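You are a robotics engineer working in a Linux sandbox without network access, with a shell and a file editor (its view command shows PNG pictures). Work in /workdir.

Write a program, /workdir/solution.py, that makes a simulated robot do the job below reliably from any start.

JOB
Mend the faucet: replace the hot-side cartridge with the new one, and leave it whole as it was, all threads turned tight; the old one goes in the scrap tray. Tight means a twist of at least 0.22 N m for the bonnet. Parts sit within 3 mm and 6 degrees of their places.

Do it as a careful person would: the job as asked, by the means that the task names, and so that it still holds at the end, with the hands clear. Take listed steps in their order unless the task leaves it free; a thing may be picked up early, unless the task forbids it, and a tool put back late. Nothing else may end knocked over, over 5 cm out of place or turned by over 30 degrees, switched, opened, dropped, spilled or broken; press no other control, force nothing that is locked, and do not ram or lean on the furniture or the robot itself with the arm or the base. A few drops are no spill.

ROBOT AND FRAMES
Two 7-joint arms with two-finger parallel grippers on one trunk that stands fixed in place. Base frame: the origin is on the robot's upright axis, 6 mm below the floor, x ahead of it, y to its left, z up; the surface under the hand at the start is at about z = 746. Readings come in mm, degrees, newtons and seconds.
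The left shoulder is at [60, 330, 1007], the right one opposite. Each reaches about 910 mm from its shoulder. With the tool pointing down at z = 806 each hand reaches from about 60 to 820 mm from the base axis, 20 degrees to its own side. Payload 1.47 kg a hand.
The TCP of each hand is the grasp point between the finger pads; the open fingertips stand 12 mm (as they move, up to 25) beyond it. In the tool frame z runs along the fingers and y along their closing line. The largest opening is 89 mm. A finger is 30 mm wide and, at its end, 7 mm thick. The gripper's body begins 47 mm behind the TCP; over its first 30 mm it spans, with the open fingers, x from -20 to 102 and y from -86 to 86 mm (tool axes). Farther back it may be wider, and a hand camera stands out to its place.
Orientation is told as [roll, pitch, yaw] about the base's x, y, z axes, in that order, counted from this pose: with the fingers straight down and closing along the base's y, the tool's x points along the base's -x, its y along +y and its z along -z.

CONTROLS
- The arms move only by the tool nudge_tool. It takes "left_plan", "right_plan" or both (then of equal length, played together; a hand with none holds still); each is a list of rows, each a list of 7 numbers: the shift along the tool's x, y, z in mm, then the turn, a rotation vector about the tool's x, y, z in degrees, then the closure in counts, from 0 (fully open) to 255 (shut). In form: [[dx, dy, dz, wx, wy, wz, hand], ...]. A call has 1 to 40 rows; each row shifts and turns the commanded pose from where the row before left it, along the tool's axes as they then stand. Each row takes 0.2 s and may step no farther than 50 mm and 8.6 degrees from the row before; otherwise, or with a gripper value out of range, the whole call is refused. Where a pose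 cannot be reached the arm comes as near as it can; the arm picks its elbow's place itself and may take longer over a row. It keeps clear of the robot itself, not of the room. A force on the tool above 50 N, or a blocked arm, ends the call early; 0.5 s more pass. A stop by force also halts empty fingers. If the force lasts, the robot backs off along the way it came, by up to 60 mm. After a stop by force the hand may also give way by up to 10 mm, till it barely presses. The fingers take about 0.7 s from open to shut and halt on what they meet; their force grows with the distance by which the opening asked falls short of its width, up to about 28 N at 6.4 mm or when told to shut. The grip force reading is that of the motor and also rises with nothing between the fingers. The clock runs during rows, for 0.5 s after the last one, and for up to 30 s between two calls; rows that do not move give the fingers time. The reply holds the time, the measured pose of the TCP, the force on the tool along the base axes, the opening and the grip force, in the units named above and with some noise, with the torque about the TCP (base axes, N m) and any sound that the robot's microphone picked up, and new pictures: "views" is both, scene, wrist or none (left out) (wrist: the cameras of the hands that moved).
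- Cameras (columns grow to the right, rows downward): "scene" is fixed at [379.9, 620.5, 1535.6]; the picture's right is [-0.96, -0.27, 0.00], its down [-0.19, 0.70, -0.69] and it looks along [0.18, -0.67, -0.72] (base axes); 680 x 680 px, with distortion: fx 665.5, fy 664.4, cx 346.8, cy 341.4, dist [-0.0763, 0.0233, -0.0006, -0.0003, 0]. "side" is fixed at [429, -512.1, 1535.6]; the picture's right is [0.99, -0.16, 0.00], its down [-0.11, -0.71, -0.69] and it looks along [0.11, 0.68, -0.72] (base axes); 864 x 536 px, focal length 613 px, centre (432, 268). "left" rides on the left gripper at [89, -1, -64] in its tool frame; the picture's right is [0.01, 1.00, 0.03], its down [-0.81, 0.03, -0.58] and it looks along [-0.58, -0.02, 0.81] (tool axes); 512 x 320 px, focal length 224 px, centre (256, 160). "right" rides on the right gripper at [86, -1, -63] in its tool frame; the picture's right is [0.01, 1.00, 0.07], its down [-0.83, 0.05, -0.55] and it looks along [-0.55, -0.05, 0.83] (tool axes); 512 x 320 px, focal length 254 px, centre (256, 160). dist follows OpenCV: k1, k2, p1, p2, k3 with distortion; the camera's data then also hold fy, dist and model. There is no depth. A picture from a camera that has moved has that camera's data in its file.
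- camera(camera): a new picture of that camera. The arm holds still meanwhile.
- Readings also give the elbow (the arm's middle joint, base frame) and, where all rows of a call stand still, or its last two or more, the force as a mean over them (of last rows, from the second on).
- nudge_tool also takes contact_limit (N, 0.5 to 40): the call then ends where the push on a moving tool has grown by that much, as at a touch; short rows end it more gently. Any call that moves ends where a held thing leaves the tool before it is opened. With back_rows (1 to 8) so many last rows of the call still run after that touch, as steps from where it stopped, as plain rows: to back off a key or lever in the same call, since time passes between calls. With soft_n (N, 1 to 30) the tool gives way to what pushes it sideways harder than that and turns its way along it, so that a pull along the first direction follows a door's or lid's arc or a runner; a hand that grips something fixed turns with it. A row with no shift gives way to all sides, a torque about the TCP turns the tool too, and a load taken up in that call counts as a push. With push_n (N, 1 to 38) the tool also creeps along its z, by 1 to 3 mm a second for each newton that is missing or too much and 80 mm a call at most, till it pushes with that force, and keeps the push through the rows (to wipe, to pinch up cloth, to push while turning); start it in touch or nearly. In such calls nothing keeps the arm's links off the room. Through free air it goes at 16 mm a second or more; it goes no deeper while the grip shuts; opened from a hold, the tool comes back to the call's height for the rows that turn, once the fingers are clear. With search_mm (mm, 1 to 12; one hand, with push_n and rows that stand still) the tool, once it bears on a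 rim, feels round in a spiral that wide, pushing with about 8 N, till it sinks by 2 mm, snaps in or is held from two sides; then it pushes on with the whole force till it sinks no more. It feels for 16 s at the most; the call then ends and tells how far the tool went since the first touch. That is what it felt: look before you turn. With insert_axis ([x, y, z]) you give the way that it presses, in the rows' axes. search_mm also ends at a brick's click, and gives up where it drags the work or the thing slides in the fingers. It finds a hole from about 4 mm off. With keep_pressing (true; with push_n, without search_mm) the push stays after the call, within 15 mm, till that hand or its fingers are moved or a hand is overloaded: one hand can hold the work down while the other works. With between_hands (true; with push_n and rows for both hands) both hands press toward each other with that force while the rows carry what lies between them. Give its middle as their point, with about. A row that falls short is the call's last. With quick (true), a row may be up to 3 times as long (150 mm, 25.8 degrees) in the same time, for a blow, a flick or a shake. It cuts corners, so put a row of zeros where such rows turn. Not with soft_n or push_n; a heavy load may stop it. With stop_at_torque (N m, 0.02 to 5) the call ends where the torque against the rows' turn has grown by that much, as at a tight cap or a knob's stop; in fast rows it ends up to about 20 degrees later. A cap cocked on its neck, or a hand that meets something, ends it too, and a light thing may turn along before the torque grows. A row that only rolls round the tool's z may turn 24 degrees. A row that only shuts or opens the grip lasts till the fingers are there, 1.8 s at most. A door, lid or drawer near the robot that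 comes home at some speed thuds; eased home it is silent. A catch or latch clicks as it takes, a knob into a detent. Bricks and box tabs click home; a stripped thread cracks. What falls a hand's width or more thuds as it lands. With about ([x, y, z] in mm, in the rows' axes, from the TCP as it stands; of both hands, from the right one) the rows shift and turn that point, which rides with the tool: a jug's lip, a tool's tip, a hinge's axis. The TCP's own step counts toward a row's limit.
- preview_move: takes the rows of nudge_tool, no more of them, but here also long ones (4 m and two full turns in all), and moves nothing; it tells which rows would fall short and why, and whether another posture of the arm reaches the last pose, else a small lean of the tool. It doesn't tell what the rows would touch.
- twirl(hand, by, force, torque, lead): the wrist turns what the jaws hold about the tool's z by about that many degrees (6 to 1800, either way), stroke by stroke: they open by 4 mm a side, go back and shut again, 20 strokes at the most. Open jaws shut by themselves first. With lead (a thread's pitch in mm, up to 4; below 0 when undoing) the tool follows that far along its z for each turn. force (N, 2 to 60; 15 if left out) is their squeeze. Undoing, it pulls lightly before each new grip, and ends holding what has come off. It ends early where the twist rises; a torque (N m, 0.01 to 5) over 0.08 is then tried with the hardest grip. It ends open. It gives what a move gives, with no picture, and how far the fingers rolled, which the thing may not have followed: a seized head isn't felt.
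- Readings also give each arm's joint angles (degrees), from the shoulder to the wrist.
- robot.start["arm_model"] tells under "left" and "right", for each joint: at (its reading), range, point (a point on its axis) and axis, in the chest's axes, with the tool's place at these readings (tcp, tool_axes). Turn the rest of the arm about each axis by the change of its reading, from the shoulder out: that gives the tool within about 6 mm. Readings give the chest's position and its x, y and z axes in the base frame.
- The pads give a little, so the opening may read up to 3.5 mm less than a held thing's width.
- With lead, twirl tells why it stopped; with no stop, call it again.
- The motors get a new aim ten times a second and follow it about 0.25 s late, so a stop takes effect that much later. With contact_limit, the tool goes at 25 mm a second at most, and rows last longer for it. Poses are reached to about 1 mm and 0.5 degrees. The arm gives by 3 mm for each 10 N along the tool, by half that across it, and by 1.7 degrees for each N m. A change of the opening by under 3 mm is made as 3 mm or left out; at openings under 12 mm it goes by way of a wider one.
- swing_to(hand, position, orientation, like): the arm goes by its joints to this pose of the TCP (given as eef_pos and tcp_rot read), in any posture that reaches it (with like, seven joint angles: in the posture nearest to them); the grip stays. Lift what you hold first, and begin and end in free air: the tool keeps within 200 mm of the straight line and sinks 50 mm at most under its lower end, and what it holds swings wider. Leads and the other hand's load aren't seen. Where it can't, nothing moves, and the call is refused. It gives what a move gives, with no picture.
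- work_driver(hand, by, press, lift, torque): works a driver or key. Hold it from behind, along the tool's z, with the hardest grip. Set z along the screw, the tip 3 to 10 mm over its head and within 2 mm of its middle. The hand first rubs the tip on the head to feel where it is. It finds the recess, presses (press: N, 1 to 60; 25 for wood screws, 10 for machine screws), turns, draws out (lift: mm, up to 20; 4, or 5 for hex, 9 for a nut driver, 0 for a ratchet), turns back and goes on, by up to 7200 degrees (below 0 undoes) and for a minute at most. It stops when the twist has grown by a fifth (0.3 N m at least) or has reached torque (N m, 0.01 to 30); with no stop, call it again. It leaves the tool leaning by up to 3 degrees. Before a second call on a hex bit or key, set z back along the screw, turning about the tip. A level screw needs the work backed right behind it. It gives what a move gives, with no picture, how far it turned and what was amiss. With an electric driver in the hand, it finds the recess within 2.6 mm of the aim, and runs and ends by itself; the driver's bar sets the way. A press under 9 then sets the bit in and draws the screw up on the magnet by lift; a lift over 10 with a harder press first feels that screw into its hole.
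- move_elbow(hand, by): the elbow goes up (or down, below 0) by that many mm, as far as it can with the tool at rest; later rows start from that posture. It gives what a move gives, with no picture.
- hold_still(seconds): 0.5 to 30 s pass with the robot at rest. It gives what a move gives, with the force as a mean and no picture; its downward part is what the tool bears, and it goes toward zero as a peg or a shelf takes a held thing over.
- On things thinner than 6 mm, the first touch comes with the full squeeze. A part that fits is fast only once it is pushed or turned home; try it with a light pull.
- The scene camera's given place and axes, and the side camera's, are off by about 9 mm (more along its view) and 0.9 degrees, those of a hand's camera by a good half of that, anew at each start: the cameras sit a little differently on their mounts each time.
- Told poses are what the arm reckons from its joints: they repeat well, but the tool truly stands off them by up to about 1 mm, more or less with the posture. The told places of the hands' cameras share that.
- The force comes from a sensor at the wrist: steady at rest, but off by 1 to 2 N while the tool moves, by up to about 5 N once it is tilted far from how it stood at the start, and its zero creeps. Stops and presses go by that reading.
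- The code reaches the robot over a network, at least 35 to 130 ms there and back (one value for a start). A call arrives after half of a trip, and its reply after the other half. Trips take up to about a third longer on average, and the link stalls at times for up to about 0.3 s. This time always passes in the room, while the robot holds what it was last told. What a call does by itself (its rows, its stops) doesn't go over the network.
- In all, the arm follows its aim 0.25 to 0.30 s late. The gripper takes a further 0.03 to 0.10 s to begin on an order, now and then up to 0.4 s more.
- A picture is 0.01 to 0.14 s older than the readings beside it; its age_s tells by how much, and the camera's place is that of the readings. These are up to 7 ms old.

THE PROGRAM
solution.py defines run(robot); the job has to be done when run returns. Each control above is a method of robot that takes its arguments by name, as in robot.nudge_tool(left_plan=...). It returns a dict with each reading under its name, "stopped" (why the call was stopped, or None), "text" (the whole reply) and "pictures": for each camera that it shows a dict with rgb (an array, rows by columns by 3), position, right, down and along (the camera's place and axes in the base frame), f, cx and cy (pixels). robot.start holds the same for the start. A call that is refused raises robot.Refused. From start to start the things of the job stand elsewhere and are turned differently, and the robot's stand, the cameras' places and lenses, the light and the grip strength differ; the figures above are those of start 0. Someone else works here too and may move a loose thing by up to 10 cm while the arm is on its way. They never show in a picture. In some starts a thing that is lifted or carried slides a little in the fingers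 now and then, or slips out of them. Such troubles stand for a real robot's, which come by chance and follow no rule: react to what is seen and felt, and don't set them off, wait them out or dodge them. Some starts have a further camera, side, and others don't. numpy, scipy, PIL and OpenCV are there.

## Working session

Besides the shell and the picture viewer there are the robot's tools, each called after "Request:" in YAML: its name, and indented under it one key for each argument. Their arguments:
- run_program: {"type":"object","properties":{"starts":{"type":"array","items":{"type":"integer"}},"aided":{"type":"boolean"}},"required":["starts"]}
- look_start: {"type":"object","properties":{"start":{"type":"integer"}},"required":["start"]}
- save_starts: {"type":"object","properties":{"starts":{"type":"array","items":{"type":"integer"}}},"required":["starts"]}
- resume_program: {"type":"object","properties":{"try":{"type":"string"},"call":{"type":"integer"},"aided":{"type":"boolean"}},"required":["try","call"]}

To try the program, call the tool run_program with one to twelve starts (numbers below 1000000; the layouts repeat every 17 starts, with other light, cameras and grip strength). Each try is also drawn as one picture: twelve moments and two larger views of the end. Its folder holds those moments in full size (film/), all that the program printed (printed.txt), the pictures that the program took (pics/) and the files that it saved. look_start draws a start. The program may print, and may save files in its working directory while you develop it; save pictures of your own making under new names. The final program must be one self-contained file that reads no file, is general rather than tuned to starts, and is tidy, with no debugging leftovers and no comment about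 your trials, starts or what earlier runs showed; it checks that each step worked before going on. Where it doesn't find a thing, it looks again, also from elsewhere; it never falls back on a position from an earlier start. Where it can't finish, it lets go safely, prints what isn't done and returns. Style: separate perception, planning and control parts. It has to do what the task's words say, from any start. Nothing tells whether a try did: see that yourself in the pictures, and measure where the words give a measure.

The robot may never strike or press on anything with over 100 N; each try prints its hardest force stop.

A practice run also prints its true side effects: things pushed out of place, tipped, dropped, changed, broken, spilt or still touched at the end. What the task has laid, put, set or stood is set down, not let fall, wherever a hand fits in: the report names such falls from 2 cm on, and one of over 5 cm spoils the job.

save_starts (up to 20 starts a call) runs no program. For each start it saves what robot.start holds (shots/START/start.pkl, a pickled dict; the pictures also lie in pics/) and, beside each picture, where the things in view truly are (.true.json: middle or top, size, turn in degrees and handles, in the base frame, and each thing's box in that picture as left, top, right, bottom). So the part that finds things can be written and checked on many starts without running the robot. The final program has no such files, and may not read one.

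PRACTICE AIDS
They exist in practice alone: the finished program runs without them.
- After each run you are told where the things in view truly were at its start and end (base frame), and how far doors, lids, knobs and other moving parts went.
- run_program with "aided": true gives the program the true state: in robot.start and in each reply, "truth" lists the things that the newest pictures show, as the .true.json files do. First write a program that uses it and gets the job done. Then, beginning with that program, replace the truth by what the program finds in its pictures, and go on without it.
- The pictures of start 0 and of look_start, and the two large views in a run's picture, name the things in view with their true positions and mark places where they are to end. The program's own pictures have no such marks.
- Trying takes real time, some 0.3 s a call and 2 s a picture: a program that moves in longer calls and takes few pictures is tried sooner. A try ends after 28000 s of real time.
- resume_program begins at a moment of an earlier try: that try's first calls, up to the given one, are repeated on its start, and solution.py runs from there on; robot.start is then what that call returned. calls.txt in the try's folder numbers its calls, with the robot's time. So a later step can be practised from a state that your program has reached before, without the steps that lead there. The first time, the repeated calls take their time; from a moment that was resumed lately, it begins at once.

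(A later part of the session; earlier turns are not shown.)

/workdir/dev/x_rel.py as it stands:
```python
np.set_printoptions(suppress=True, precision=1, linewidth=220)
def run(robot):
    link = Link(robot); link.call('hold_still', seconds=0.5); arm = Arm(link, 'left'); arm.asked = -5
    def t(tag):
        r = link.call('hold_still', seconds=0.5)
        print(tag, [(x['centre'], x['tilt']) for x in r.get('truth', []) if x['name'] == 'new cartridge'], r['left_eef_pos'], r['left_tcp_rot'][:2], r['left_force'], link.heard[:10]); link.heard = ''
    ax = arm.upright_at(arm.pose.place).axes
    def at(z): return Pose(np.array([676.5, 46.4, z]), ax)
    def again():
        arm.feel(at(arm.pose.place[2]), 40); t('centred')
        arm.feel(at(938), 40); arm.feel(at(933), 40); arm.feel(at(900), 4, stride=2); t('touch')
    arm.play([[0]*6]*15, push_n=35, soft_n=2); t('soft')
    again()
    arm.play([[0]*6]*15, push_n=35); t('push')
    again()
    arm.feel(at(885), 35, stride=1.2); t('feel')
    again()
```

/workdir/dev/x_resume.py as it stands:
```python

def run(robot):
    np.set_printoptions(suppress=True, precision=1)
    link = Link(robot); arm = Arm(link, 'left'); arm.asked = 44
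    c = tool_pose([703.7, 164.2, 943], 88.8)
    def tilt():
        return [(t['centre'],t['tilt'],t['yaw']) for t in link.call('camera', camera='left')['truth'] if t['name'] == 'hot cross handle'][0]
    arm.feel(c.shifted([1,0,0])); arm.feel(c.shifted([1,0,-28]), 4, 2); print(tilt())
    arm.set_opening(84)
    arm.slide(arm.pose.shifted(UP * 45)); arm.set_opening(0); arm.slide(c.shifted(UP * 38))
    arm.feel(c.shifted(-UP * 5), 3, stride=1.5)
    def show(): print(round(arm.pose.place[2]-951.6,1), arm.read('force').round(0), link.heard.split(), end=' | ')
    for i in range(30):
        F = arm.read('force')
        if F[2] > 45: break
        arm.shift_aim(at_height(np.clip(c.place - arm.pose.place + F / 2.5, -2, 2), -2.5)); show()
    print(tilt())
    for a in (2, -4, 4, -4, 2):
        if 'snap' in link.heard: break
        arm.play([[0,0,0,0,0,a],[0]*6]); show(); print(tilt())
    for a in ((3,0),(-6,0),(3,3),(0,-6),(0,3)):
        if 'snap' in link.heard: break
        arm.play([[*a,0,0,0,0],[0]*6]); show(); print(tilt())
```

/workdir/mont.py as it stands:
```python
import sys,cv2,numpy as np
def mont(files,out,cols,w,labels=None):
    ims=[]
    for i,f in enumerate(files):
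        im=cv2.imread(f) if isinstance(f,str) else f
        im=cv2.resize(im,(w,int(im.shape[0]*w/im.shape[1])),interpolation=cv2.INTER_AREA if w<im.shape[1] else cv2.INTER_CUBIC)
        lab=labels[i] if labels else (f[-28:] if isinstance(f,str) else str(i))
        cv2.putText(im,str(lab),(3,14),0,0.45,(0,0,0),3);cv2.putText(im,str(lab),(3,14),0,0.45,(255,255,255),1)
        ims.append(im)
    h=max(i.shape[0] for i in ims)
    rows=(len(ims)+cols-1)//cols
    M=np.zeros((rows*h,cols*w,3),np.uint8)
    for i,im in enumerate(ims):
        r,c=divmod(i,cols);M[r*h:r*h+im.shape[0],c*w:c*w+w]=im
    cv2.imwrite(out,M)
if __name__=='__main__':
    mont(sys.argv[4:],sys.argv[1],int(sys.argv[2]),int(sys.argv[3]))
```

```bash
cd /workdir && ls dev && cat dev/ed.py dev/off.py dev/x_prop.py dev/sheet.py; echo ----; cat dev/harness.py | head -120; nproc
```

```text
arm0.py
capdata.py
d2002.py
d2020.py
e1.py
e2.py
e3.py
e4.py
e5.py
e6.py
e7.py
ed.py
geo.py
harness.py
last.py
lib0.py
off.py
probe.py
probe2.py
sheet.py
slips.py
t12.py
t_b.py
t_body.py
t_c1.py
t_cap2.py
t_cap3.py
t_caps.py
t_col.py
t_hand0.py
t_hand1.py
t_hand2.py
t_hand3.py
t_mc.py
t_mc2.py
t_mc3.py
t_one.py
t_plan.py
t_prop.py
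t_reg.py
t_right.py
t_route.py
t_seat.py
t_sup.py
t_sup2.py
t_tray.py
t_x.py
x_flip.py
x_prop.py
x_rel.py
x_resume.py
def sub(f,a,b,n=1):
    f={'a':'a_geometry','b':'b_models','c':'c_perception','d':'d_planning','e':'e_control','f':'f_job'}.get(f,f)
    f=f if '.' in f else f'/workdir/src/{f}.py'
    s=open(f).read(); assert s.count(a)==n,(f,a,s.count(a)); open(f,'w').write(s.replace(a,b))

def between(f,a,b,new):
    f='/workdir/src/'+{'a':'a_geometry','b':'b_models','c':'c_perception','d':'d_planning','e':'e_control','f':'f_job'}[f]+'.py'
    s=open(f).read(); assert s.count(a)==1,(a,s.count(a)); i=s.index(a); k=s.index(b,i); open(f,'w').write(s[:i]+new+s[k:])
import sys,glob,pickle,time; sys.path[:0]=['/workdir','/workdir/dev']
import mont,tr
for f in sorted(glob.glob('/workdir/src/*.py')): exec(compile(open(f).read(),f,'exec'))
np.set_printoptions(suppress=True,precision=2,linewidth=200)
def mkview(r): return View(r['pic'],Pose(*r['pose']),r['w'])
def overlay(v,ms,S=2,box=None,mask=None):
    im=v.rgb[...,::-1].copy()
    if mask is not None: im[mask<.5]=im[mask<.5]//2+np.uint8([90,0,0])
    im=cv2.resize(im,None,fx=S,fy=S,interpolation=cv2.INTER_CUBIC)
    for i,m in enumerate(ms):
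        for q in (v.contour(m.shape,m.pose)[1]+.5)*S-.5:
            if abs(q).max()<1e4: cv2.circle(im,tuple((q*16).astype(int)),12,(0,255,0) if i==0 else (255,0,255),-1,cv2.LINE_AA,4)
    if box:
        u=np.clip(v.project(ms[0].middle),0,v.size)*S; u=u.astype(int); w=box*S
        im=cv2.copyMakeBorder(im,w,w,w,w,0)[u[1]:u[1]+2*w,u[0]:u[0]+2*w]
    return im


def _inject(self):
    P = self.place
    P.faucet = Faucet(*np.array([[701.31, 143.95, 913.07], [685.76, -58.28, 913.17]]))
    P.leaflet = Pose(np.array([831.6204111253784, 148.10494473650556, 740.7135383544083]), np.array([[0.9937735193737467, 0.11141899385435901, 0.0], [-0.111418993854359, 0.9937735193737467, 0.0], [0.0, 0.0, 1.0]]))
    P.bare = np.array([[273.5, -517.2, 740.7], [273.5, -497.2, 740.7], [273.5, -477.2, 740.7], [273.5, -457.2, 740.7], [273.5, -437.2, 740.7], [273.5, -417.2, 740.7], [273.5, -397.2, 740.7], [273.5, -377.2, 740.7], [273.5, -357.2, 740.7], [273.5, -337.2, 740.7], [273.5, -317.2, 740.7], [273.5, -297.2, 740.7], [273.5, -277.2, 740.7], [273.5, -257.2, 740.7], [273.5, -237.2, 740.7], [273.5, -217.2, 740.7], [273.5, -197.2, 740.7], [273.5, -177.2, 740.7], [273.5, -157.2, 740.7], [273.5, -137.2, 740.7], [273.5, -97.2, 740.7], [273.5, -77.2, 740.7], [273.5, -57.2, 740.7], [273.5, -37.2, 740.7], [273.5, -17.2, 740.7], [273.5, 2.8, 740.7], [273.5, 22.8, 740.7], [293.5, -517.2, 740.7], [293.5, -497.2, 740.7], [293.5, -477.2, 740.7], [293.5, -457.2, 740.7], [293.5, -437.2, 740.7], [293.5, -417.2, 740.7], [293.5, -397.2, 740.7], [293.5, -377.2, 740.7], [293.5, -357.2, 740.7], [293.5, -337.2, 740.7], [293.5, -317.2, 740.7], [293.5, -297.2, 740.7], [293.5, -277.2, 740.7], [293.5, -257.2, 740.7], [293.5, -237.2, 740.7], [293.5, -217.2, 740.7], [293.5, -197.2, 740.7], [293.5, -177.2, 740.7], [293.5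, -157.2, 740.7], [293.5, -137.2, 740.7], [293.5, -97.2, 740.7], [293.5, -77.2, 740.7], [293.5, -57.2, 740.7], [293.5, -37.2, 740.7], [293.5, -17.2, 740.7], [293.5, 2.8, 740.7], [293.5, 22.8, 740.7], [313.5, -517.2, 740.7], [313.5, -497.2, 740.7], [313.5, -477.2, 740.7], [313.5, -457.2, 740.7], [313.5, -437.2, 740.7], [313.5, -417.2, 740.7], [313.5, -397.2, 740.7], [313.5, -377.2, 740.7], [313.5, -357.2, 740.7], [313.5, -337.2, 740.7], [313.5, -317.2, 740.7], [313.5, -297.2, 740.7], [313.5, -277.2, 740.7], [313.5, -257.2, 740.7], [313.5, -237.2, 740.7], [313.5, -217.2, 740.7], [313.5, -197.2, 740.7], [313.5, -177.2, 740.7], [313.5, -157.2, 740.7], [313.5, -137.2, 740.7], [313.5, -117.2, 740.7], [313.5, -97.2, 740.7], [313.5, -77.2, 740.7], [313.5, -57.2, 740.7], [313.5, -37.2, 740.7], [313.5, -17.2, 740.7], [313.5, 2.8, 740.7], [313.5, 22.8, 740.7], [313.5, 42.8, 740.7], [333.5, -517.2, 740.7], [333.5, -497.2, 740.7], [333.5, -477.2, 740.7], [333.5, -457.2, 740.7], [333.5, -437.2, 740.7], [333.5, -417.2, 740.7], [333.5, -397.2, 740.7], [333.5, -377.2, 740.7], [333.5, -357.2, 740.7], [333.5, -337.2, 740.7], [333.5, -317.2, 740.7], [333.5, -297.2, 740.7], [333.5, -277.2, 740.7], [333.5, -257.2, 740.7], [333.5, -237.2, 740.7], [333.5, -217.2, 740.7], [333.5, -197.2, 740.7], [333.5, -177.2, 740.7], [333.5, -157.2, 740.7], [333.5, -137.2, 740.7], [333.5, -117.2, 740.7], [333.5, -97.2, 740.7], [333.5, -77.2, 740.7], [333.5, -57.2, 740.7], [333.5, -37.2, 740.7], [333.5, -17.2, 740.7], [333.5, 2.8, 740.7], [333.5, 22.8, 740.7], [333.5, 42.8, 740.7], [333.5, 62.8, 740.7], [333.5, 162.8, 740.7], [333.5, 182.8, 740.7], [333.5, 202.8, 740.7], [333.5, 222.8, 740.7], [333.5, 242.8, 740.7], [353.5, -517.2, 740.7], [353.5, -497.2, 740.7], [353.5, -477.2, 740.7], [353.5, -457.2, 740.7],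 [353.5, -437.2, 740.7], [353.5, -417.2, 740.7], [353.5, -397.2, 740.7], [353.5, -377.2, 740.7], [353.5, -357.2, 740.7], [353.5, -337.2, 740.7], [353.5, -317.2, 740.7], [353.5, -297.2, 740.7], [353.5, -277.2, 740.7], [353.5, -257.2, 740.7], [353.5, -237.2, 740.7], [353.5, -217.2, 740.7], [353.5, -197.2, 740.7], [353.5, -177.2, 740.7], [353.5, -157.2, 740.7], [353.5, -137.2, 740.7], [353.5, -117.2, 740.7], [353.5, -97.2, 740.7], [353.5, -77.2, 740.7], [353.5, -57.2, 740.7], [353.5, -37.2, 740.7], [353.5, -17.2, 740.7], [353.5, 2.8, 740.7], [353.5, 22.8, 740.7], [353.5, 42.8, 740.7], [353.5, 62.8, 740.7], [353.5, 82.8, 740.7], [353.5, 162.8, 740.7], [353.5, 182.8, 740.7], [353.5, 202.8, 740.7], [353.5, 222.8, 740.7], [353.5, 242.8, 740.7], [353.5, 262.8, 740.7], [353.5, 282.8, 740.7], [353.5, 302.8, 740.7], [353.5, 322.8, 740.7], [353.5, 342.8, 740.7], [373.5, -477.2, 740.7], [373.5, -457.2, 740.7], [373.5, -437.2, 740.7], [373.5, -417.2, 740.7], [373.5, -397.2, 740.7], [373.5, -377.2, 740.7], [373.5, -357.2, 740.7], [373.5, -337.2, 740.7], [373.5, -317.2, 740.7], [373.5, -297.2, 740.7], [373.5, -277.2, 740.7], [373.5, -257.2, 740.7], [373.5, -237.2, 740.7], [373.5, -217.2, 740.7], [373.5, -197.2, 740.7], [373.5, -177.2, 740.7], [373.5, -157.2, 740.7], [373.5, -137.2, 740.7], [373.5, -117.2, 740.7], [373.5, -97.2, 740.7], [373.5, -77.2, 740.7], [373.5, -57.2, 740.7], [373.5, -37.2, 740.7], [373.5, -17.2, 740.7], [373.5, 2.8, 740.7], [373.5, 22.8, 740.7], [373.5, 42.8, 740.7], [373.5, 62.8, 740.7], [373.5, 82.8, 740.7], [373.5, 102.8, 740.7], [373.5, 142.8, 740.7], [373.5, 162.8, 740.7], [373.5, 182.8, 740.7], [373.5, 202.8, 740.7], [373.5, 222.8, 740.7], [373.5, 242.8, 740.7], [373.5, 262.8, 740.7], [373.5, 282.8, 740.7], [373.5, 302.8, 740.7], [373.5, 322.8, 740.7], [373.5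, 342.8, 740.7], [373.5, 362.8, 740.7], [373.5, 382.8, 740.7], [393.5, -457.2, 740.7], [393.5, -437.2, 740.7], [393.5, -417.2, 740.7], [393.5, -397.2, 740.7], [393.5, -377.2, 740.7], [393.5, -357.2, 740.7], [393.5, -337.2, 740.7], [393.5, -317.2, 740.7], [393.5, -297.2, 740.7], [393.5, -277.2, 740.7], [393.5, -257.2, 740.7], [393.5, -237.2, 740.7], [393.5, -217.2, 740.7], [393.5, -197.2, 740.7], [393.5, -177.2, 740.7], [393.5, -157.2, 740.7], [393.5, -137.2, 740.7], [393.5, -117.2, 740.7], [393.5, -97.2, 740.7], [393.5, -77.2, 740.7], [393.5, -57.2, 740.7], [393.5, -37.2, 740.7], [393.5, -17.2, 740.7], [393.5, 2.8, 740.7], [393.5, 22.8, 740.7], [393.5, 42.8, 740.7], [393.5, 62.8, 740.7], [393.5, 82.8, 740.7], [393.5, 102.8, 740.7], [393.5, 122.8, 740.7], [393.5, 142.8, 740.7], [393.5, 162.8, 740.7], [393.5, 182.8, 740.7], [393.5, 202.8, 740.7], [393.5, 222.8, 740.7], [393.5, 242.8, 740.7], [393.5, 262.8, 740.7], [393.5, 282.8, 740.7], [393.5, 302.8, 740.7], [393.5, 322.8, 740.7], [393.5, 342.8, 740.7], [393.5, 362.8, 740.7], [393.5, 382.8, 740.7], [413.5, -517.2, 740.7], [413.5, -497.2, 740.7], [413.5, -477.2, 740.7], [413.5, -457.2, 740.7], [413.5, -437.2, 740.7], [413.5, -417.2, 740.7], [413.5, -397.2, 740.7], [413.5, -377.2, 740.7], [413.5, -357.2, 740.7], [413.5, -337.2, 740.7], [413.5, -317.2, 740.7], [413.5, -297.2, 740.7], [413.5, -277.2, 740.7], [413.5, -257.2, 740.7], [413.5, -237.2, 740.7], [413.5, -217.2, 740.7], [413.5, -197.2, 740.7], [413.5, -177.2, 740.7], [413.5, -157.2, 740.7], [413.5, -137.2, 740.7], [413.5, -117.2, 740.7], [413.5, -97.2, 740.7], [413.5, -77.2, 740.7], [413.5, -57.2, 740.7], [413.5, -37.2, 740.7], [413.5, -17.2, 740.7], [413.5, 2.8, 740.7], [413.5, 22.8, 740.7], [413.5, 42.8, 740.7], [413.5, 62.8, 740.7], [413.5, 82.8, 740.7], [413.5, 102.8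, 740.7], [413.5, 122.8, 740.7], [413.5, 142.8, 740.7], [413.5, 162.8, 740.7], [413.5, 182.8, 740.7], [413.5, 202.8, 740.7], [413.5, 222.8, 740.7], [413.5, 242.8, 740.7], [413.5, 262.8, 740.7], [413.5, 282.8, 740.7], [413.5, 302.8, 740.7], [413.5, 322.8, 740.7], [413.5, 342.8, 740.7], [413.5, 362.8, 740.7], [433.5, -417.2, 740.7], [433.5, -397.2, 740.7], [433.5, -377.2, 740.7], [433.5, -357.2, 740.7], [433.5, -337.2, 740.7], [433.5, -317.2, 740.7], [433.5, -297.2, 740.7], [433.5, -277.2, 740.7], [433.5, -257.2, 740.7], [433.5, -237.2, 740.7], [433.5, -217.2, 740.7], [433.5, -197.2, 740.7], [433.5, -177.2, 740.7], [433.5, -157.2, 740.7], [433.5, -137.2, 740.7], [433.5, -117.2, 740.7], [433.5, -97.2, 740.7], [433.5, -17.2, 740.7], [433.5, 2.8, 740.7], [433.5, 22.8, 740.7], [433.5, 42.8, 740.7], [433.5, 62.8, 740.7], [433.5, 82.8, 740.7], [433.5, 102.8, 740.7], [433.5, 122.8, 740.7], [433.5, 142.8, 740.7], [433.5, 162.8, 740.7], [433.5, 182.8, 740.7], [433.5, 202.8, 740.7], [433.5, 222.8, 740.7], [433.5, 242.8, 740.7], [433.5, 262.8, 740.7], [433.5, 282.8, 740.7], [433.5, 302.8, 740.7], [433.5, 322.8, 740.7], [433.5, 342.8, 740.7], [453.5, -377.2, 740.7], [453.5, -357.2, 740.7], [453.5, -337.2, 740.7], [453.5, -317.2, 740.7], [453.5, -297.2, 740.7], [453.5, -277.2, 740.7], [453.5, -257.2, 740.7], [453.5, -237.2, 740.7], [453.5, -217.2, 740.7], [453.5, -197.2, 740.7], [453.5, -177.2, 740.7], [453.5, -157.2, 740.7], [453.5, -137.2, 740.7], [453.5, -117.2, 740.7], [453.5, -97.2, 740.7], [453.5, 22.8, 740.7], [453.5, 42.8, 740.7], [453.5, 62.8, 740.7], [453.5, 82.8, 740.7], [453.5, 102.8, 740.7], [453.5, 122.8, 740.7], [453.5, 142.8, 740.7], [453.5, 162.8, 740.7], [453.5, 182.8, 740.7], [453.5, 202.8, 740.7], [453.5, 222.8, 740.7], [453.5, 242.8, 740.7], [453.5, 262.8, 740.7],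 [453.5, 282.8, 740.7], [453.5, 302.8, 740.7], [453.5, 322.8, 740.7], [453.5, 342.8, 740.7], [473.5, -337.2, 740.7], [473.5, -317.2, 740.7], [473.5, -297.2, 740.7], [473.5, -277.2, 740.7], [473.5, -257.2, 740.7], [473.5, -237.2, 740.7], [473.5, -137.2, 740.7], [473.5, -117.2, 740.7], [473.5, -97.2, 740.7], [473.5, -77.2, 740.7], [473.5, 42.8, 740.7], [473.5, 62.8, 740.7], [473.5, 82.8, 740.7], [473.5, 102.8, 740.7], [473.5, 122.8, 740.7], [473.5, 142.8, 740.7], [473.5, 162.8, 740.7], [473.5, 182.8, 740.7], [473.5, 202.8, 740.7], [473.5, 222.8, 740.7], [473.5, 242.8, 740.7], [473.5, 262.8, 740.7], [473.5, 282.8, 740.7], [473.5, 302.8, 740.7], [473.5, 322.8, 740.7], [473.5, 342.8, 740.7], [493.5, -297.2, 740.7], [493.5, -117.2, 740.7], [493.5, -97.2, 740.7], [493.5, -77.2, 740.7], [493.5, 2.8, 740.7], [493.5, 62.8, 740.7], [493.5, 82.8, 740.7], [493.5, 102.8, 740.7], [493.5, 122.8, 740.7], [493.5, 142.8, 740.7], [493.5, 162.8, 740.7], [493.5, 182.8, 740.7], [493.5, 202.8, 740.7], [493.5, 222.8, 740.7], [493.5, 242.8, 740.7], [493.5, 262.8, 740.7], [493.5, 282.8, 740.7], [493.5, 302.8, 740.7], [493.5, 322.8, 740.7], [493.5, 342.8, 740.7], [493.5, 362.8, 740.7], [513.5, -97.2, 740.7], [513.5, -77.2, 740.7], [513.5, -57.2, 740.7], [513.5, -17.2, 740.7], [513.5, 2.8, 740.7], [513.5, 22.8, 740.7], [513.5, 42.8, 740.7], [513.5, 62.8, 740.7], [513.5, 82.8, 740.7], [513.5, 162.8, 740.7], [513.5, 182.8, 740.7], [513.5, 202.8, 740.7], [513.5, 222.8, 740.7], [513.5, 242.8, 740.7], [513.5, 262.8, 740.7], [513.5, 282.8, 740.7], [513.5, 302.8, 740.7], [513.5, 322.8, 740.7], [513.5, 342.8, 740.7], [513.5, 362.8, 740.7], [513.5, 382.8, 740.7], [513.5, 402.8, 740.7], [513.5, 422.8, 740.7], [513.5, 442.8, 740.7], [513.5, 462.8, 740.7], [513.5, 482.8, 740.7], [513.5, 502.8, 740.7], [533.5, -97.2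, 740.7], [533.5, -77.2, 740.7], [533.5, -57.2, 740.7], [533.5, -37.2, 740.7], [533.5, -17.2, 740.7], [533.5, 2.8, 740.7], [533.5, 22.8, 740.7], [533.5, 42.8, 740.7], [533.5, 62.8, 740.7], [533.5, 82.8, 740.7], [533.5, 182.8, 740.7], [533.5, 202.8, 740.7], [533.5, 222.8, 740.7], [533.5, 242.8, 740.7], [533.5, 262.8, 740.7], [533.5, 282.8, 740.7], [533.5, 302.8, 740.7], [533.5, 322.8, 740.7], [533.5, 342.8, 740.7], [533.5, 362.8, 740.7], [533.5, 382.8, 740.7], [533.5, 402.8, 740.7], [533.5, 422.8, 740.7], [533.5, 442.8, 740.7], [533.5, 462.8, 740.7], [533.5, 482.8, 740.7], [533.5, 502.8, 740.7], [533.5, 522.8, 740.7], [533.5, 542.8, 740.7], [533.5, 562.8, 740.7], [533.5, 582.8, 740.7], [553.5, -97.2, 740.7], [553.5, -77.2, 740.7], [553.5, -57.2, 740.7], [553.5, -37.2, 740.7], [553.5, -17.2, 740.7], [553.5, 2.8, 740.7], [553.5, 22.8, 740.7], [553.5, 42.8, 740.7], [553.5, 62.8, 740.7], [553.5, 202.8, 740.7], [553.5, 222.8, 740.7], [553.5, 242.8, 740.7], [553.5, 262.8, 740.7], [553.5, 282.8, 740.7], [553.5, 302.8, 740.7], [553.5, 322.8, 740.7], [553.5, 342.8, 740.7], [553.5, 362.8, 740.7], [553.5, 382.8, 740.7], [553.5, 402.8, 740.7], [553.5, 422.8, 740.7], [553.5, 442.8, 740.7], [553.5, 462.8, 740.7], [553.5, 482.8, 740.7], [553.5, 502.8, 740.7], [553.5, 522.8, 740.7], [553.5, 562.8, 740.7], [553.5, 582.8, 740.7], [573.5, -97.2, 740.7], [573.5, -77.2, 740.7], [573.5, -57.2, 740.7], [573.5, -37.2, 740.7], [573.5, -17.2, 740.7], [573.5, 2.8, 740.7], [573.5, 22.8, 740.7], [573.5, 42.8, 740.7], [573.5, 62.8, 740.7], [573.5, 202.8, 740.7], [573.5, 222.8, 740.7], [573.5, 242.8, 740.7], [573.5, 262.8, 740.7], [573.5, 282.8, 740.7], [573.5, 302.8, 740.7], [573.5, 322.8, 740.7], [573.5, 342.8, 740.7], [573.5, 362.8, 740.7], [573.5, 382.8, 740.7], [573.5, 402.8, 740.7], [573.5, 422.8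, 740.7], [573.5, 442.8, 740.7], [573.5, 462.8, 740.7], [573.5, 482.8, 740.7], [573.5, 502.8, 740.7], [573.5, 522.8, 740.7], [573.5, 542.8, 740.7], [573.5, 562.8, 740.7], [573.5, 582.8, 740.7], [593.5, -37.2, 740.7], [593.5, -17.2, 740.7], [593.5, 2.8, 740.7], [593.5, 22.8, 740.7], [593.5, 42.8, 740.7], [593.5, 62.8, 740.7], [593.5, 202.8, 740.7], [593.5, 222.8, 740.7], [593.5, 242.8, 740.7], [593.5, 262.8, 740.7], [593.5, 282.8, 740.7], [593.5, 302.8, 740.7], [593.5, 322.8, 740.7], [593.5, 342.8, 740.7], [593.5, 362.8, 740.7], [593.5, 382.8, 740.7], [593.5, 402.8, 740.7], [593.5, 422.8, 740.7], [593.5, 442.8, 740.7], [593.5, 462.8, 740.7], [593.5, 482.8, 740.7], [593.5, 502.8, 740.7], [593.5, 522.8, 740.7], [593.5, 542.8, 740.7], [593.5, 562.8, 740.7], [593.5, 582.8, 740.7], [613.5, 202.8, 740.7], [613.5, 222.8, 740.7], [613.5, 242.8, 740.7], [613.5, 262.8, 740.7], [613.5, 282.8, 740.7], [613.5, 302.8, 740.7], [613.5, 322.8, 740.7], [613.5, 342.8, 740.7], [613.5, 362.8, 740.7], [613.5, 382.8, 740.7], [613.5, 402.8, 740.7], [613.5, 422.8, 740.7], [613.5, 442.8, 740.7], [613.5, 462.8, 740.7], [613.5, 482.8, 740.7], [613.5, 502.8, 740.7], [613.5, 522.8, 740.7], [613.5, 542.8, 740.7], [613.5, 562.8, 740.7], [613.5, 582.8, 740.7], [633.5, 262.8, 740.7], [633.5, 282.8, 740.7], [633.5, 302.8, 740.7], [633.5, 322.8, 740.7], [633.5, 342.8, 740.7], [633.5, 362.8, 740.7], [633.5, 382.8, 740.7], [633.5, 402.8, 740.7], [633.5, 422.8, 740.7], [633.5, 442.8, 740.7], [633.5, 462.8, 740.7], [633.5, 482.8, 740.7], [633.5, 502.8, 740.7], [633.5, 522.8, 740.7], [633.5, 542.8, 740.7], [633.5, 562.8, 740.7], [633.5, 582.8, 740.7], [653.5, -317.2, 740.7], [653.5, 282.8, 740.7], [653.5, 302.8, 740.7], [653.5, 322.8, 740.7], [653.5, 342.8, 740.7], [653.5, 362.8, 740.7], [653.5, 382.8, 740.7], [653.5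, 402.8, 740.7], [653.5, 422.8, 740.7], [653.5, 442.8, 740.7], [653.5, 462.8, 740.7], [653.5, 482.8, 740.7], [653.5, 502.8, 740.7], [653.5, 522.8, 740.7], [653.5, 542.8, 740.7], [653.5, 562.8, 740.7], [653.5, 582.8, 740.7], [673.5, -317.2, 740.7], [673.5, -297.2, 740.7], [673.5, -197.2, 740.7], [673.5, 282.8, 740.7], [673.5, 302.8, 740.7], [673.5, 322.8, 740.7], [673.5, 342.8, 740.7], [673.5, 362.8, 740.7], [673.5, 382.8, 740.7], [673.5, 402.8, 740.7], [673.5, 422.8, 740.7], [673.5, 442.8, 740.7], [673.5, 462.8, 740.7], [673.5, 482.8, 740.7], [673.5, 502.8, 740.7], [673.5, 522.8, 740.7], [673.5, 542.8, 740.7], [673.5, 562.8, 740.7], [673.5, 582.8, 740.7], [693.5, -297.2, 740.7], [693.5, -277.2, 740.7], [693.5, -257.2, 740.7], [693.5, -237.2, 740.7], [693.5, -217.2, 740.7], [693.5, -197.2, 740.7], [693.5, 282.8, 740.7], [693.5, 302.8, 740.7], [693.5, 322.8, 740.7], [693.5, 342.8, 740.7], [693.5, 362.8, 740.7], [693.5, 382.8, 740.7], [693.5, 402.8, 740.7], [693.5, 422.8, 740.7], [693.5, 442.8, 740.7], [693.5, 462.8, 740.7], [693.5, 482.8, 740.7], [693.5, 502.8, 740.7], [693.5, 522.8, 740.7], [693.5, 542.8, 740.7], [693.5, 562.8, 740.7], [693.5, 582.8, 740.7], [713.5, -277.2, 740.7], [713.5, -257.2, 740.7], [713.5, -237.2, 740.7], [713.5, -217.2, 740.7], [713.5, -197.2, 740.7], [713.5, 282.8, 740.7], [713.5, 302.8, 740.7], [713.5, 322.8, 740.7], [713.5, 342.8, 740.7], [713.5, 362.8, 740.7], [713.5, 382.8, 740.7], [713.5, 402.8, 740.7], [713.5, 422.8, 740.7], [713.5, 442.8, 740.7], [713.5, 462.8, 740.7], [713.5, 482.8, 740.7], [713.5, 502.8, 740.7], [713.5, 522.8, 740.7], [713.5, 542.8, 740.7], [713.5, 562.8, 740.7], [713.5, 582.8, 740.7], [733.5, -257.2, 740.7], [733.5, -237.2, 740.7], [733.5, -217.2, 740.7], [733.5, -197.2, 740.7], [733.5, -177.2, 740.7], [733.5, 282.8, 740.7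], [733.5, 302.8, 740.7], [733.5, 322.8, 740.7], [733.5, 342.8, 740.7], [733.5, 362.8, 740.7], [733.5, 382.8, 740.7], [733.5, 402.8, 740.7], [733.5, 422.8, 740.7], [733.5, 442.8, 740.7], [733.5, 462.8, 740.7], [733.5, 482.8, 740.7], [733.5, 502.8, 740.7], [733.5, 522.8, 740.7], [733.5, 542.8, 740.7], [733.5, 562.8, 740.7], [733.5, 582.8, 740.7], [753.5, -297.2, 740.7], [753.5, -237.2, 740.7], [753.5, -217.2, 740.7], [753.5, -197.2, 740.7], [753.5, -177.2, 740.7], [753.5, -157.2, 740.7], [753.5, 262.8, 740.7], [753.5, 282.8, 740.7], [753.5, 302.8, 740.7], [753.5, 322.8, 740.7], [753.5, 342.8, 740.7], [753.5, 362.8, 740.7], [753.5, 382.8, 740.7], [753.5, 402.8, 740.7], [753.5, 422.8, 740.7], [753.5, 442.8, 740.7], [753.5, 462.8, 740.7], [753.5, 482.8, 740.7], [753.5, 502.8, 740.7], [753.5, 522.8, 740.7], [753.5, 542.8, 740.7], [753.5, 562.8, 740.7], [753.5, 582.8, 740.7], [773.5, -517.2, 740.7], [773.5, -237.2, 740.7], [773.5, -217.2, 740.7], [773.5, -197.2, 740.7], [773.5, -177.2, 740.7], [773.5, -157.2, 740.7], [773.5, -137.2, 740.7], [773.5, 82.8, 740.7], [773.5, 242.8, 740.7], [773.5, 262.8, 740.7], [773.5, 282.8, 740.7], [773.5, 302.8, 740.7], [773.5, 322.8, 740.7], [773.5, 342.8, 740.7], [773.5, 362.8, 740.7], [773.5, 382.8, 740.7], [773.5, 402.8, 740.7], [773.5, 422.8, 740.7], [773.5, 442.8, 740.7], [773.5, 462.8, 740.7], [773.5, 482.8, 740.7], [773.5, 502.8, 740.7], [773.5, 522.8, 740.7], [773.5, 542.8, 740.7], [773.5, 562.8, 740.7], [773.5, 582.8, 740.7], [793.5, -517.2, 740.7], [793.5, -497.2, 740.7], [793.5, -477.2, 740.7], [793.5, -457.2, 740.7], [793.5, -297.2, 740.7], [793.5, -277.2, 740.7], [793.5, -257.2, 740.7], [793.5, -237.2, 740.7], [793.5, -217.2, 740.7], [793.5, -197.2, 740.7], [793.5, -177.2, 740.7], [793.5, -157.2, 740.7], [793.5, -137.2, 740.7], [793.5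, 62.8, 740.7], [793.5, 82.8, 740.7], [793.5, 102.8, 740.7], [793.5, 122.8, 740.7], [793.5, 222.8, 740.7], [793.5, 242.8, 740.7], [793.5, 262.8, 740.7], [793.5, 282.8, 740.7], [793.5, 302.8, 740.7], [793.5, 322.8, 740.7], [793.5, 342.8, 740.7], [793.5, 362.8, 740.7], [793.5, 382.8, 740.7], [793.5, 402.8, 740.7], [793.5, 422.8, 740.7], [793.5, 442.8, 740.7], [793.5, 462.8, 740.7], [793.5, 482.8, 740.7], [793.5, 502.8, 740.7], [793.5, 522.8, 740.7], [793.5, 542.8, 740.7], [793.5, 562.8, 740.7], [793.5, 582.8, 740.7]])
    P.arms[0].mount = Pose(np.array([-2.399869610534049, -0.4373971267346289, -1.570707239458979]), np.array([[0.9999942447340012, -0.001657684109620891, 0.002960165918855819], [0.0016707033370313919, 0.999988919482343, -0.004401097919348265], [-0.0029528374885992785, 0.004406018148937864, 0.9999859337784892]]))
    P.arms[0].asked = P.arms[0].opening
    scale = self.faucet.scale
    self.handle, self.bonnet, self.tray = handle(scale), bonnet(scale), scrap_tray()
    self.old, self.new = cartridge("old cartridge", scale, -1), cartridge("new cartridge", scale, 1)
    for part, height in ((self.handle, HANDLE_SEAT), (self.bonnet, BONNET_SEAT), (self.old, CARTRIDGE_SEAT), (self.new, CARTRIDGE_SEAT)):
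        part.seat = Pose(self.faucet.on_axis(height))
    self.handle.seat.axes = turn(UP * -4.0)
    P.things = [self.handle, self.bonnet, self.old, self.new, self.tray]
    b = self.faucet.bench
    self.handle.pose = Pose(np.array([615, 283, b]), turn(UP * 9.0)); self.bonnet.pose = Pose(np.array([494, 281, b])); self.new.pose = Pose(np.array([587, 139, b]))
    self.tray.shape = Rim(122, 88); self.tray.pose = Pose(np.array([580.5652242536845, -213.19719808647847, 740.4772817740495]), np.array([[-0.2736672420073867, -0.9618244333776674, -3.1304690107082593e-06], [0.9618244333719319, -0.27366724201830084, 3.854747208495404e-06], [-4.564296870009529e-06, -1.9560435452282486e-06, 0.9999999999876706]]))
    self.old.pose = Pose(np.array([515, -72, b + 100]))
    P.trace(self.old)
_steps2 = Repair.steps
Repair.steps = lambda self: [('inject', lambda: _inject(self))] + _steps2(self)[5:]
import sys,glob,json,numpy as np,cv2,os
d=sys.argv[1]; ns=[int(x) for x in sys.argv[2].split(',')]; tiles=[]
for n in ns:
    f=glob.glob(f'runs/{d}/pics/{n:03d}_*.png')[0]; im=cv2.imread(f)[40:,96:416]; im=np.ascontiguousarray(im); cv2.putText(im,str(n),(3,18),0,0.7,(255,0,0),2); tiles.append(cv2.resize(im,(224,196),interpolation=cv2.INTER_AREA))
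while len(tiles)%6: tiles.append(tiles[0]*0)
cv2.imwrite('my/m2.png',np.vstack([np.hstack(tiles[i:i+6]) for i in range(0,len(tiles),6)]))
----


# ---- development harness ----
import sys, pickle, time, traceback
np.set_printoptions(suppress=True, precision=1, linewidth=220)
_REC = []; _T = {}; _N = [0]; _DEPTH=[0]
def _truth(reply):
    ch = []
    for t in reply.get('truth', []) or []:
        n = t['name']
        if n == 'bonnet':
            c = _T.get('cold cross handle')
            if c is None or apart(np.array(t['centre']), np.array(c['centre'])) < 6: continue
        if n in ('bonnet', 'hot cross handle', 'cold cross handle', 'new cartridge', 'hot-side cartridge', 'scrap dish'):
            key = lambda t: ([int(v) for v in t.get('centre', t.get('top'))], int(t.get('yaw', 0)), t.get('tilt'))
            if n not in _T or key(_T[n]) != key(t): ch.append((n[:5], *key(t)))
            _T[n] = t
    if ch: print('      T', *ch)
_call = Link.call
def _logged(self, control, **a):
    r = _call(self, control, **a); _N[0] += 1
    side = a.get('hand') or a.get('camera') or ('left' if 'left_plan' in a else 'right')
    st = [f.name for f in traceback.extract_stack()[:-1] if f.name not in ('play', 'follow', 'w', '<lambda>', 'go')][-3:]
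    if control != 'camera':
        extra = [l.replace('hand out of reach, approached as far as the arm can','SHORT')[:130] for l in r['text'].split('\n') if not l.startswith(('left_', 'right_', 'chest', 'time_s')) and 'joints allow' not in l]
        extra = [('TOUCH' + e[14:18] if 'changed by as much' in e else e) for e in extra]
        o = {k[:6]: (len(v) if k.endswith('plan') else v) for k, v in a.items() if k != 'hand'}
        g = lambda n: np.array(r[f'{side}_{n}'])
        print(f"#{_N[0]} t{r['time_s']:.0f}", '>'.join(st), *[f'{k}={v}' for k, v in o.items()], g('eef_pos'), g('tcp_rot'), 'F', g('force'), 'Mz', g('moment')[2], 'w', g('gripper_width'), 'j%d,%d' % tuple(g('joint angles')[[2,6]]), *extra)
    else: print(f'#{_N[0]} pic', side)
    _truth(r)
    return r
Link.call = _logged
_view = Arm.view
def _v(self):
    v = _view(self); v.n = _N[0]
    _REC.append(dict(n=_N[0], cam=self.side, pic=self.link.readings['pictures'][self.side], pose=(v.tool.place, v.tool.axes), w=v.opening, truth=dict(_T), mount=self.mount and (self.mount.place, self.mount.axes),
                     tag=traceback.extract_stack()[-2].name))
    return v
Arm.view = _v
def _wrap(owner, name, fmt):
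    f = owner[name] if isinstance(owner, dict) else getattr(owner, name)
    def w(*a, **k):
        t = time.process_time(); _DEPTH[0] += 1
        try: r = f(*a, **k)
        finally: _DEPTH[0] -= 1
        if not _DEPTH[0]: print('   *', name, fmt(r, *a), '%.1fs' % (time.process_time() - t))
        return r
    if isinstance(owner, dict): owner[name] = w
    else: setattr(owner, name, w)
_m = lambda m: f'{m.middle} tilt{m.pose.tilt:.0f} yaw{bearing(m.pose.axes[:, 0]):.0f} s{m.score:.2f}'
_G = globals()
_wrap(_G, 'adjust', lambda r, s, *a: f'n={[x[1] for x in s]} {r[0].ravel()} mount {r[1].place} {turn_vector(r[1].axes)} rms {r[2]:.2f}')
_wrap(_G, 'find_caps', lambda r, *a: None if r is None else r.ravel())
_wrap(_G, 'find_leaflet', lambda r, v, F: f'{F.frame.local(r.place)} {bearing(r.axes[:, 0]):.0f} bench {F.bench:.1f} scale {F.scale:.3f}')
_wrap(_G, 'bare_spots', lambda r, *a: len(r))
_wrap(_G, 'find_resting', lambda r, th, vs, R, w, *x: th.name + ' ' + ' | '.join(_m(m) + ' b%.2f' % brassiness(vs, m, R.balls) for m in r))
_wrap(_G, 'refine', lambda r, s, g, *a: f'{_m(r)} d{r.pose.place - g.place}')
_wrap(_G, 'fit_in_hand', lambda r, v, s, g: f'{_m(r)} d{r.pose.place - g.place}')
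_wrap(_G, 'plan_carry', lambda r, *a: r and f'held{r[-2].pose.place} lean{r[-2].lean:.0f} goal{r[-1].place} tilt{r[-1].tilt:.0f}')
_wrap(_G, 'plan_rough_carry', lambda r, *a: r and f'held{r[-2].pose.place} w{r[-2].width:.0f} goal{r[-1].place} tilt{r[-1].tilt:.0f}')
_wrap(_G, 'fit_on_axis', lambda r, p, *a: f'{p.name} {_m(r)} d{r.pose.place - p.seat.place}')
_wrap(Workplace, 'confirm', lambda r, w, t, vs: f'{t.name} {r} {_m(fit_resting(t.shape, t.pose, vs, w.room(t).balls))}')
_steps = Repair.steps
def _named(n, f):
    def w(): print('STEP', n); return f()
    return w
Repair.steps = lambda self: [(n, _named(n, f)) for n, f in _steps(self)]
def _tinit(self, m): Exception.__init__(self, m); print('TROUBLE', m)
Trouble.__init__ = _tinit
_run = run
def run(robot):
    out = sys.stdout; sys.stdout = open('log.txt', 'w', buffering=1); t = time.time()
    _truth(robot.start); _truth(robot.start)
    try: _run(robot)
    except Exception: traceback.print_exc(file=sys.stdout); print(traceback.format_exc()[-300:], file=out)
    print('END real %.0f s cpu %.0f' % (time.time() - t, time.process_time()))
    print(*[l.replace('TROUBLE the','').replace(' out of the fingers','').replace(', and the old cartridge is in the scrap tray','')[:70] for l in open('log.txt').read().split('\n') if l.startswith(('TROUBLE', 'END', 'Stopped', 'The '))], sep=' | ', file=out)
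    pickle.dump(_REC, open('rec.pkl', 'wb'))
2
```

```bash
cd /workdir && wc -c dev/t_mc*.py dev/slips.py dev/x_resume.py dev/x_flip.py dev/x_rel.py && cut -c1-260 dev/t_mc3.py && echo ---- && cut -c1-260 dev/slips.py && grep -l "no hand can get at" runs/*/printed.txt runs/*/log.txt 2>/dev/null | cut -d/ -f2 | sort -u | tr '\n' ' '; ls runs | wc -l
```

```text
 2366 dev/t_mc.py
  897 dev/t_mc2.py
 1687 dev/t_mc3.py
 1204 dev/slips.py
 1182 dev/x_resume.py
17122 dev/x_flip.py
  911 dev/x_rel.py
25369 total
import os; os.environ['OMP_NUM_THREADS']=os.environ['OPENBLAS_NUM_THREADS']='1'
src=open('/workdir/dev/t_plan.py').read().replace("__name__=='__main__'","False"); exec(src)
from multiprocessing import Pool
def case(i):
    rng=np.random.default_rng(i); s=int(rng.integers(17)); j=world(s); F=j.faucet
    part=[j.new,j.new,j.bonnet,j.handle][i%4]; j.place.things=[part,j.tray]+([j.old] if part is not j.new else []); part.mounted=False
    room=j.place.room(part)
    while True:
        p=F.frame.apply([rng.uniform(-60,110),rng.uniform(-60,190),0]); t,sp=part.rests[rng.integers(len(part.rests))]
        if part is j.new: t=90
        part.pose=resting(part.shape,attitude(rng.uniform(0,360),t,sp),p,room.floor(p)); q=part.pose.apply(part.shape.points)
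        if (q[:,2]>room.floor(q)-.1).all() and (np.linalg.norm(q[::5,None]-room.balls[:,:3],axis=2)-room.balls[:,3]).min()>-2 and (j.place.leaflet.local(q)[:,0]<3).all(): break
    return s,j,part,room
def one(i):
    s,j,part,room=case(i); F=j.faucet; out=[]
    H=list(rough_holds(part)); goals=j.parkings(part)[-1]
    for arm in j.arms:
        a=[h for h in H if arm.reach.spare(h.tool_at(part.pose))>=0]
        b=[h for h in a if room.clearance(h.tool_at(part.pose),h.opening)>=3]
        c=[h for h in b[:300] if np.isfinite(ease(room,arm.reach,h,part.pose))]
        d=best_carry(room,arm.reach,c,goals) is not None
        out.append((len(a),len(b),len(c),int(d)))
        if d: break
    return i,s,part.name,round(part.pose.tilt),F.frame.local(part.middle).astype(int),int(part.middle[0]),len(H),out
if __name__=='__main__':
    for r in Pool(2).imap(one,range(int(sys.argv[1]))):
        if not r[-1][0][3]: print(*r)
----
import re,glob,sys,numpy as np
for f in sorted(g for a in sys.argv[1:] for g in glob.glob(f'runs/{a}*/log.txt')):
    L=open(f).read().split('\n'); hot=None
    for i,l in enumerate(L):
        m=re.search(r"'hot c', (\[.*?\]).*'cold ', (\[.*?\])",l)
        if m and hot is None: hot,cold=[np.array(eval(x),float) for x in m.groups()]; ey=(hot-cold)[:2]/np.linalg.norm((hot-cold)[:2]); ex=np.array([ey[1],-ey[0]])
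        m=re.match(r'TROUBLE the (.*) slipped',l)
        if m:
            key={'handle':'hot c','bonnet':'bonne','old cartridge':'hot-s','new cartridge':'new c'}[m[1]]
            c=[x for x in L[:i] if x.startswith('#') and ' pic ' not in x and 'second=' not in x][-1]
            p=np.array(re.search(r'\[(.*?)\]',c)[1].split(),float)
            j=next(k for k in range(i,len(L)) if L[k].startswith(('STEP','END')))
            T=[t for x in L[i-4:j] for t in re.findall(r"\('%s', (\[.*?\]), (-?\d+), (\d+)"%key,x)]
            loc=lambda q:'(%4.0f %4.0f %4.0f)'%((q-hot)[:2]@ex,(q-hot)[:2]@ey,q[2]-hot[2]+163)
            print(f[5:-8].ljust(12),key,c.split()[2].split('>')[-1].ljust(6),'hand',loc(p),'-> lies',*( (loc(np.array(eval(T[-1][0]),float)),'tilt',T[-1][2]) if T else ''))
014_start12 023_start6 029_start1 029_start6 034_start1005 063_start2025 183
```

```bash
cd /workdir && python dev/sheet.py 063_start2025 108,110,113,115,117,119,123,125,129,131,140,142
```

```text
(no output)
```

View /workdir/my/m2.png

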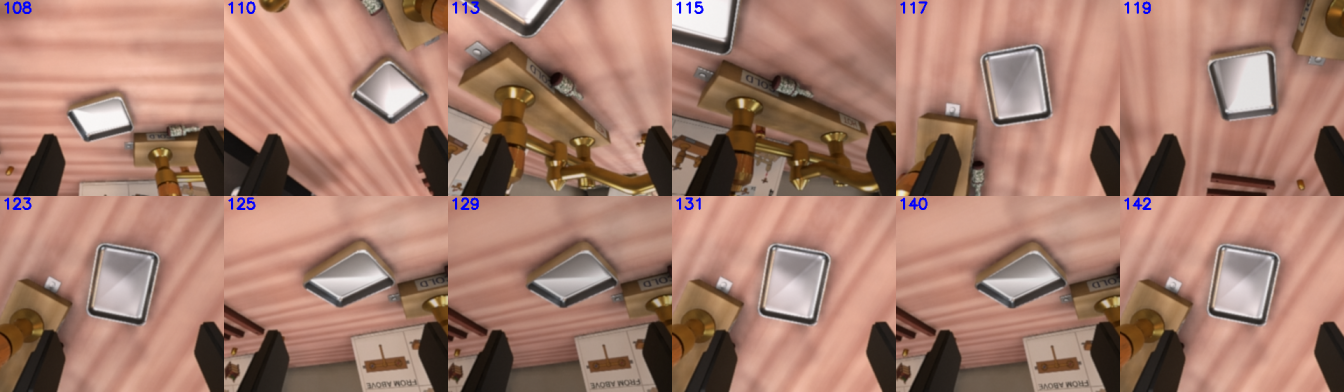

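```bash
cd /workdir && python dev/slips.py 04 05 06 2>&1 | cut -c1-100 | head -70; cut -c1-240 dev/t_plan.py | head -24; cut -c1-240 dev/t_mc.py
```

```text
042_start1014 hot c feel   hand (-105  117   62) -> lies
042_start1014 hot c sweep  hand ( -44   49  212) -> lies ( -94   60   23) tilt 40
042_start1014 hot c sweep  hand ( -96   87   87) -> lies (-155   71   20) tilt 180
042_start1016 bonne feel   hand (-175   68   83) -> lies (-190   63   22) tilt 0
042_start1022 bonne feel   hand (   0   -0  221) -> lies (   0    0  136) tilt 0
042_start1022 new c sweep  hand (-236   39  263) -> lies ( -95  -66   24) tilt 90
042_start1024 hot-s sweep  hand (-236 -127  122) -> lies (-263  -97   12) tilt 90
055_start1025 hot c feel   hand (-201  136   69) -> lies (-202  135   15) tilt 0
055_start1026 hot-s feel   hand (  -1   -0  213) -> lies (  -1   -0  144) tilt 1
055_start1027 hot-s sweep  hand (-196 -205  130) -> lies (-161  -97   21) tilt 90
055_start1029 new c sweep  hand (-113  124  117) -> lies (-194  221   14) tilt 90
055_start1033 bonne sweep  hand (-137   76  121) -> lies (-130   67   22) tilt 0
056_start1025 hot c sweep  hand (-200  137   70) -> lies (-152  112   15) tilt 0
056_start1025 new c feel   hand ( -18   92  104) -> lies ( -18   92   35) tilt 0
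056_start1044 bonne feel   hand (  -0    1  212) -> lies (   0    0  134) tilt 0
056_start1044 new c sweep  hand ( -65   60  184) -> lies (-155   46   21) tilt 90
056_start1045 bonne feel   hand (   0   -0  234) -> lies (   0    0  134) tilt 0
060_start2002 hot-s feel   hand (-100  138  213) -> lies ( -97  139  160) tilt 90
exec(open('/workdir/dev/off.py').read())
def world(s):
    T=tr.truth(s); top=lambda n:at_height(T[n][0]['centre'],T[n][0]['foot_top_z'][1])
    F=Faucet(top('hot cross handle'),top('cold cross handle'))
    L=[t for f in glob.glob(f'runs/0[01][81]_start{s}/rec.pkl') if f[5:8] in('008','011') for r in pickle.load(open(f,'rb')) for t in r['truth'] if t['name']=='faucet leaflet']
    if L: ax=turn(UP*(L[0]['yaw']+90)); leaf=Pose(at_height(np.array(L[0]['centre'])-ax[:,0]*88,F.bench),ax)
    else: leaf=F.frame@Pose(np.array([110.,0,0]))
    class R: start={}
    j=Repair(R()); j.place.faucet=F; j.place.leaflet=leaf; sc=F.scale
    j.handle,j.bonnet,j.tray,j.old,j.new=j.place.things=[handle(sc),bonnet(sc),scrap_tray(),cartridge('old',sc,False),cartridge('new',sc,True)]
    for p,h in((j.handle,HANDLE_SEAT),(j.bonnet,BONNET_SEAT),(j.old,CARTRIDGE_SEAT)): p.pose=p.seat=Pose(F.on_axis(h),F.frame.axes); p.mounted=True
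    j.new.seat=j.old.seat; j.new.pose=Pose(at_height(T['new cartridge'][0]['centre'],F.bench)); t=T['scrap dish'][0]; j.tray.pose=Pose(at_height(t['top'],F.bench),turn(UP*t['yaw']))
    j.place.bare=np.array([[x,y,F.bench] for x in range(300,620,20) for y in range(-100,600,20)])
    return j
def show(j,tag,part,ch):
    t=time.time(); p=j.plan(part,ch)
    if not p: print(tag,'NONE %.0fs'%(time.time()-t),end=' | '); return None
    arm,h,g=p; print(tag,arm.side[0],'l%.0f'%h.lean+'*'*int(h.width<10 and np.linalg.norm(h.pose.place)>70),'t%.0f'%g.tilt,'gap%.0f/%.0f'%tuple(j.place.room(part).clearance(h.tool_at(q),h.opening) for q in(part.pose,g)),'%.0fs'%(time.time()
    part.pose=g; part.mounted=False; return p
if __name__=='__main__':
  for s in range(17):
    j=world(s); print(s,end=' ')
    show(j,'H',j.handle,j.parkings(j.handle)); show(j,'B',j.bonnet,j.parkings(j.bonnet))
    m,*e=j.tray.pose.apply([(x,0,TRAY_FLOOR) for x in(0,-22,22)])
import os; os.environ['OMP_NUM_THREADS']=os.environ['OPENBLAS_NUM_THREADS']='1'
src=open('/workdir/dev/t_plan.py').read().replace("__name__=='__main__'","False"); exec(src)
from multiprocessing import Pool
def one(i):
    rng=np.random.default_rng(i); j=world(int(rng.integers(17))); F=j.faucet
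    part=[j.new,j.new,j.bonnet,j.handle][i%4]; j.place.things=[part,j.tray]+([j.old] if part is not j.new else []); part.mounted=False
    room=j.place.room(part)
    while True:
        p=F.frame.apply([rng.uniform(-60,110),rng.uniform(-60,190),0]); t,s=part.rests[rng.integers(len(part.rests))]
        if part is j.new: t=90
        part.pose=resting(part.shape,attitude(rng.uniform(0,360),t,s),p,room.floor(p)); q=part.pose.apply(part.shape.points)
        if (q[:,2]>room.floor(q)-.1).all() and (np.linalg.norm(q[::5,None]-room.balls[:,:3],axis=2)-room.balls[:,3]).min()>-2 and (j.place.leaflet.local(q)[:,0]<3).all(): break
    t0=time.time(); arm=j.arms[0]; j.place.arms=[arm]; ch=j.parkings(part); kind=None
    for k,(c,pl) in enumerate([(c,plan_carry) for c in ch[-1:]]+[(ch[-1],plan_rough_carry)]):
        plan=j.plan(part,[c],pl)
        if plan: kind=k; break
    if plan:
        _,h,g=plan; sp=arm.reach.split
        try:
            route(j.place.room(),arm.reach,sp(tool_pose([450,300,1000],120)),sp(hover(F,h,part.pose)),h.opening,None)
            route(room,arm.reach,sp(hover(F,h,part.pose)),sp(hover(F,h,g)),h.width,h)
        except Trouble: kind=9
    return part.name,t,F.frame.local(part.middle),kind,time.time()-t0,bearing(F.frame.axes.T@part.pose.z)
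if __name__=='__main__':
    R=Pool(int(sys.argv[2])).map(one,range(int(sys.argv[1])),1)
    from collections import Counter
    for k,v in sorted(Counter((r[0],r[1],str(r[3])) for r in R).items()): print(k,v,end='; ')
    print('max t',max(r[4] for r in R))
    im=np.full((700,900,3),255,np.uint8); P=lambda x,y:(int(560-2*y),int(240-2*x))
    cv2.rectangle(im,P(44,157),P(-44,-157),(0,0,0)); cv2.line(im,P(0,0),P(-140,0),(0,160,200),8); cv2.line(im,P(0,100),P(0,-100),(0,160,200),8)
    for n,t,p,k,_,b in R:
        c=(0,0,255) if k is None else (255,0,255) if k==9 else (255,120,0) if k==1 else (0,170,0)
        if n=='new': d=level(b)*25; cv2.arrowedLine(im,P(*(p-d)[:2]),P(*(p+d)[:2]),c,2)
        else: cv2.putText(im,n[0]+str(t),P(*p[:2]),0,.45,c,1)
    cv2.imwrite('my/m.png',im)
```

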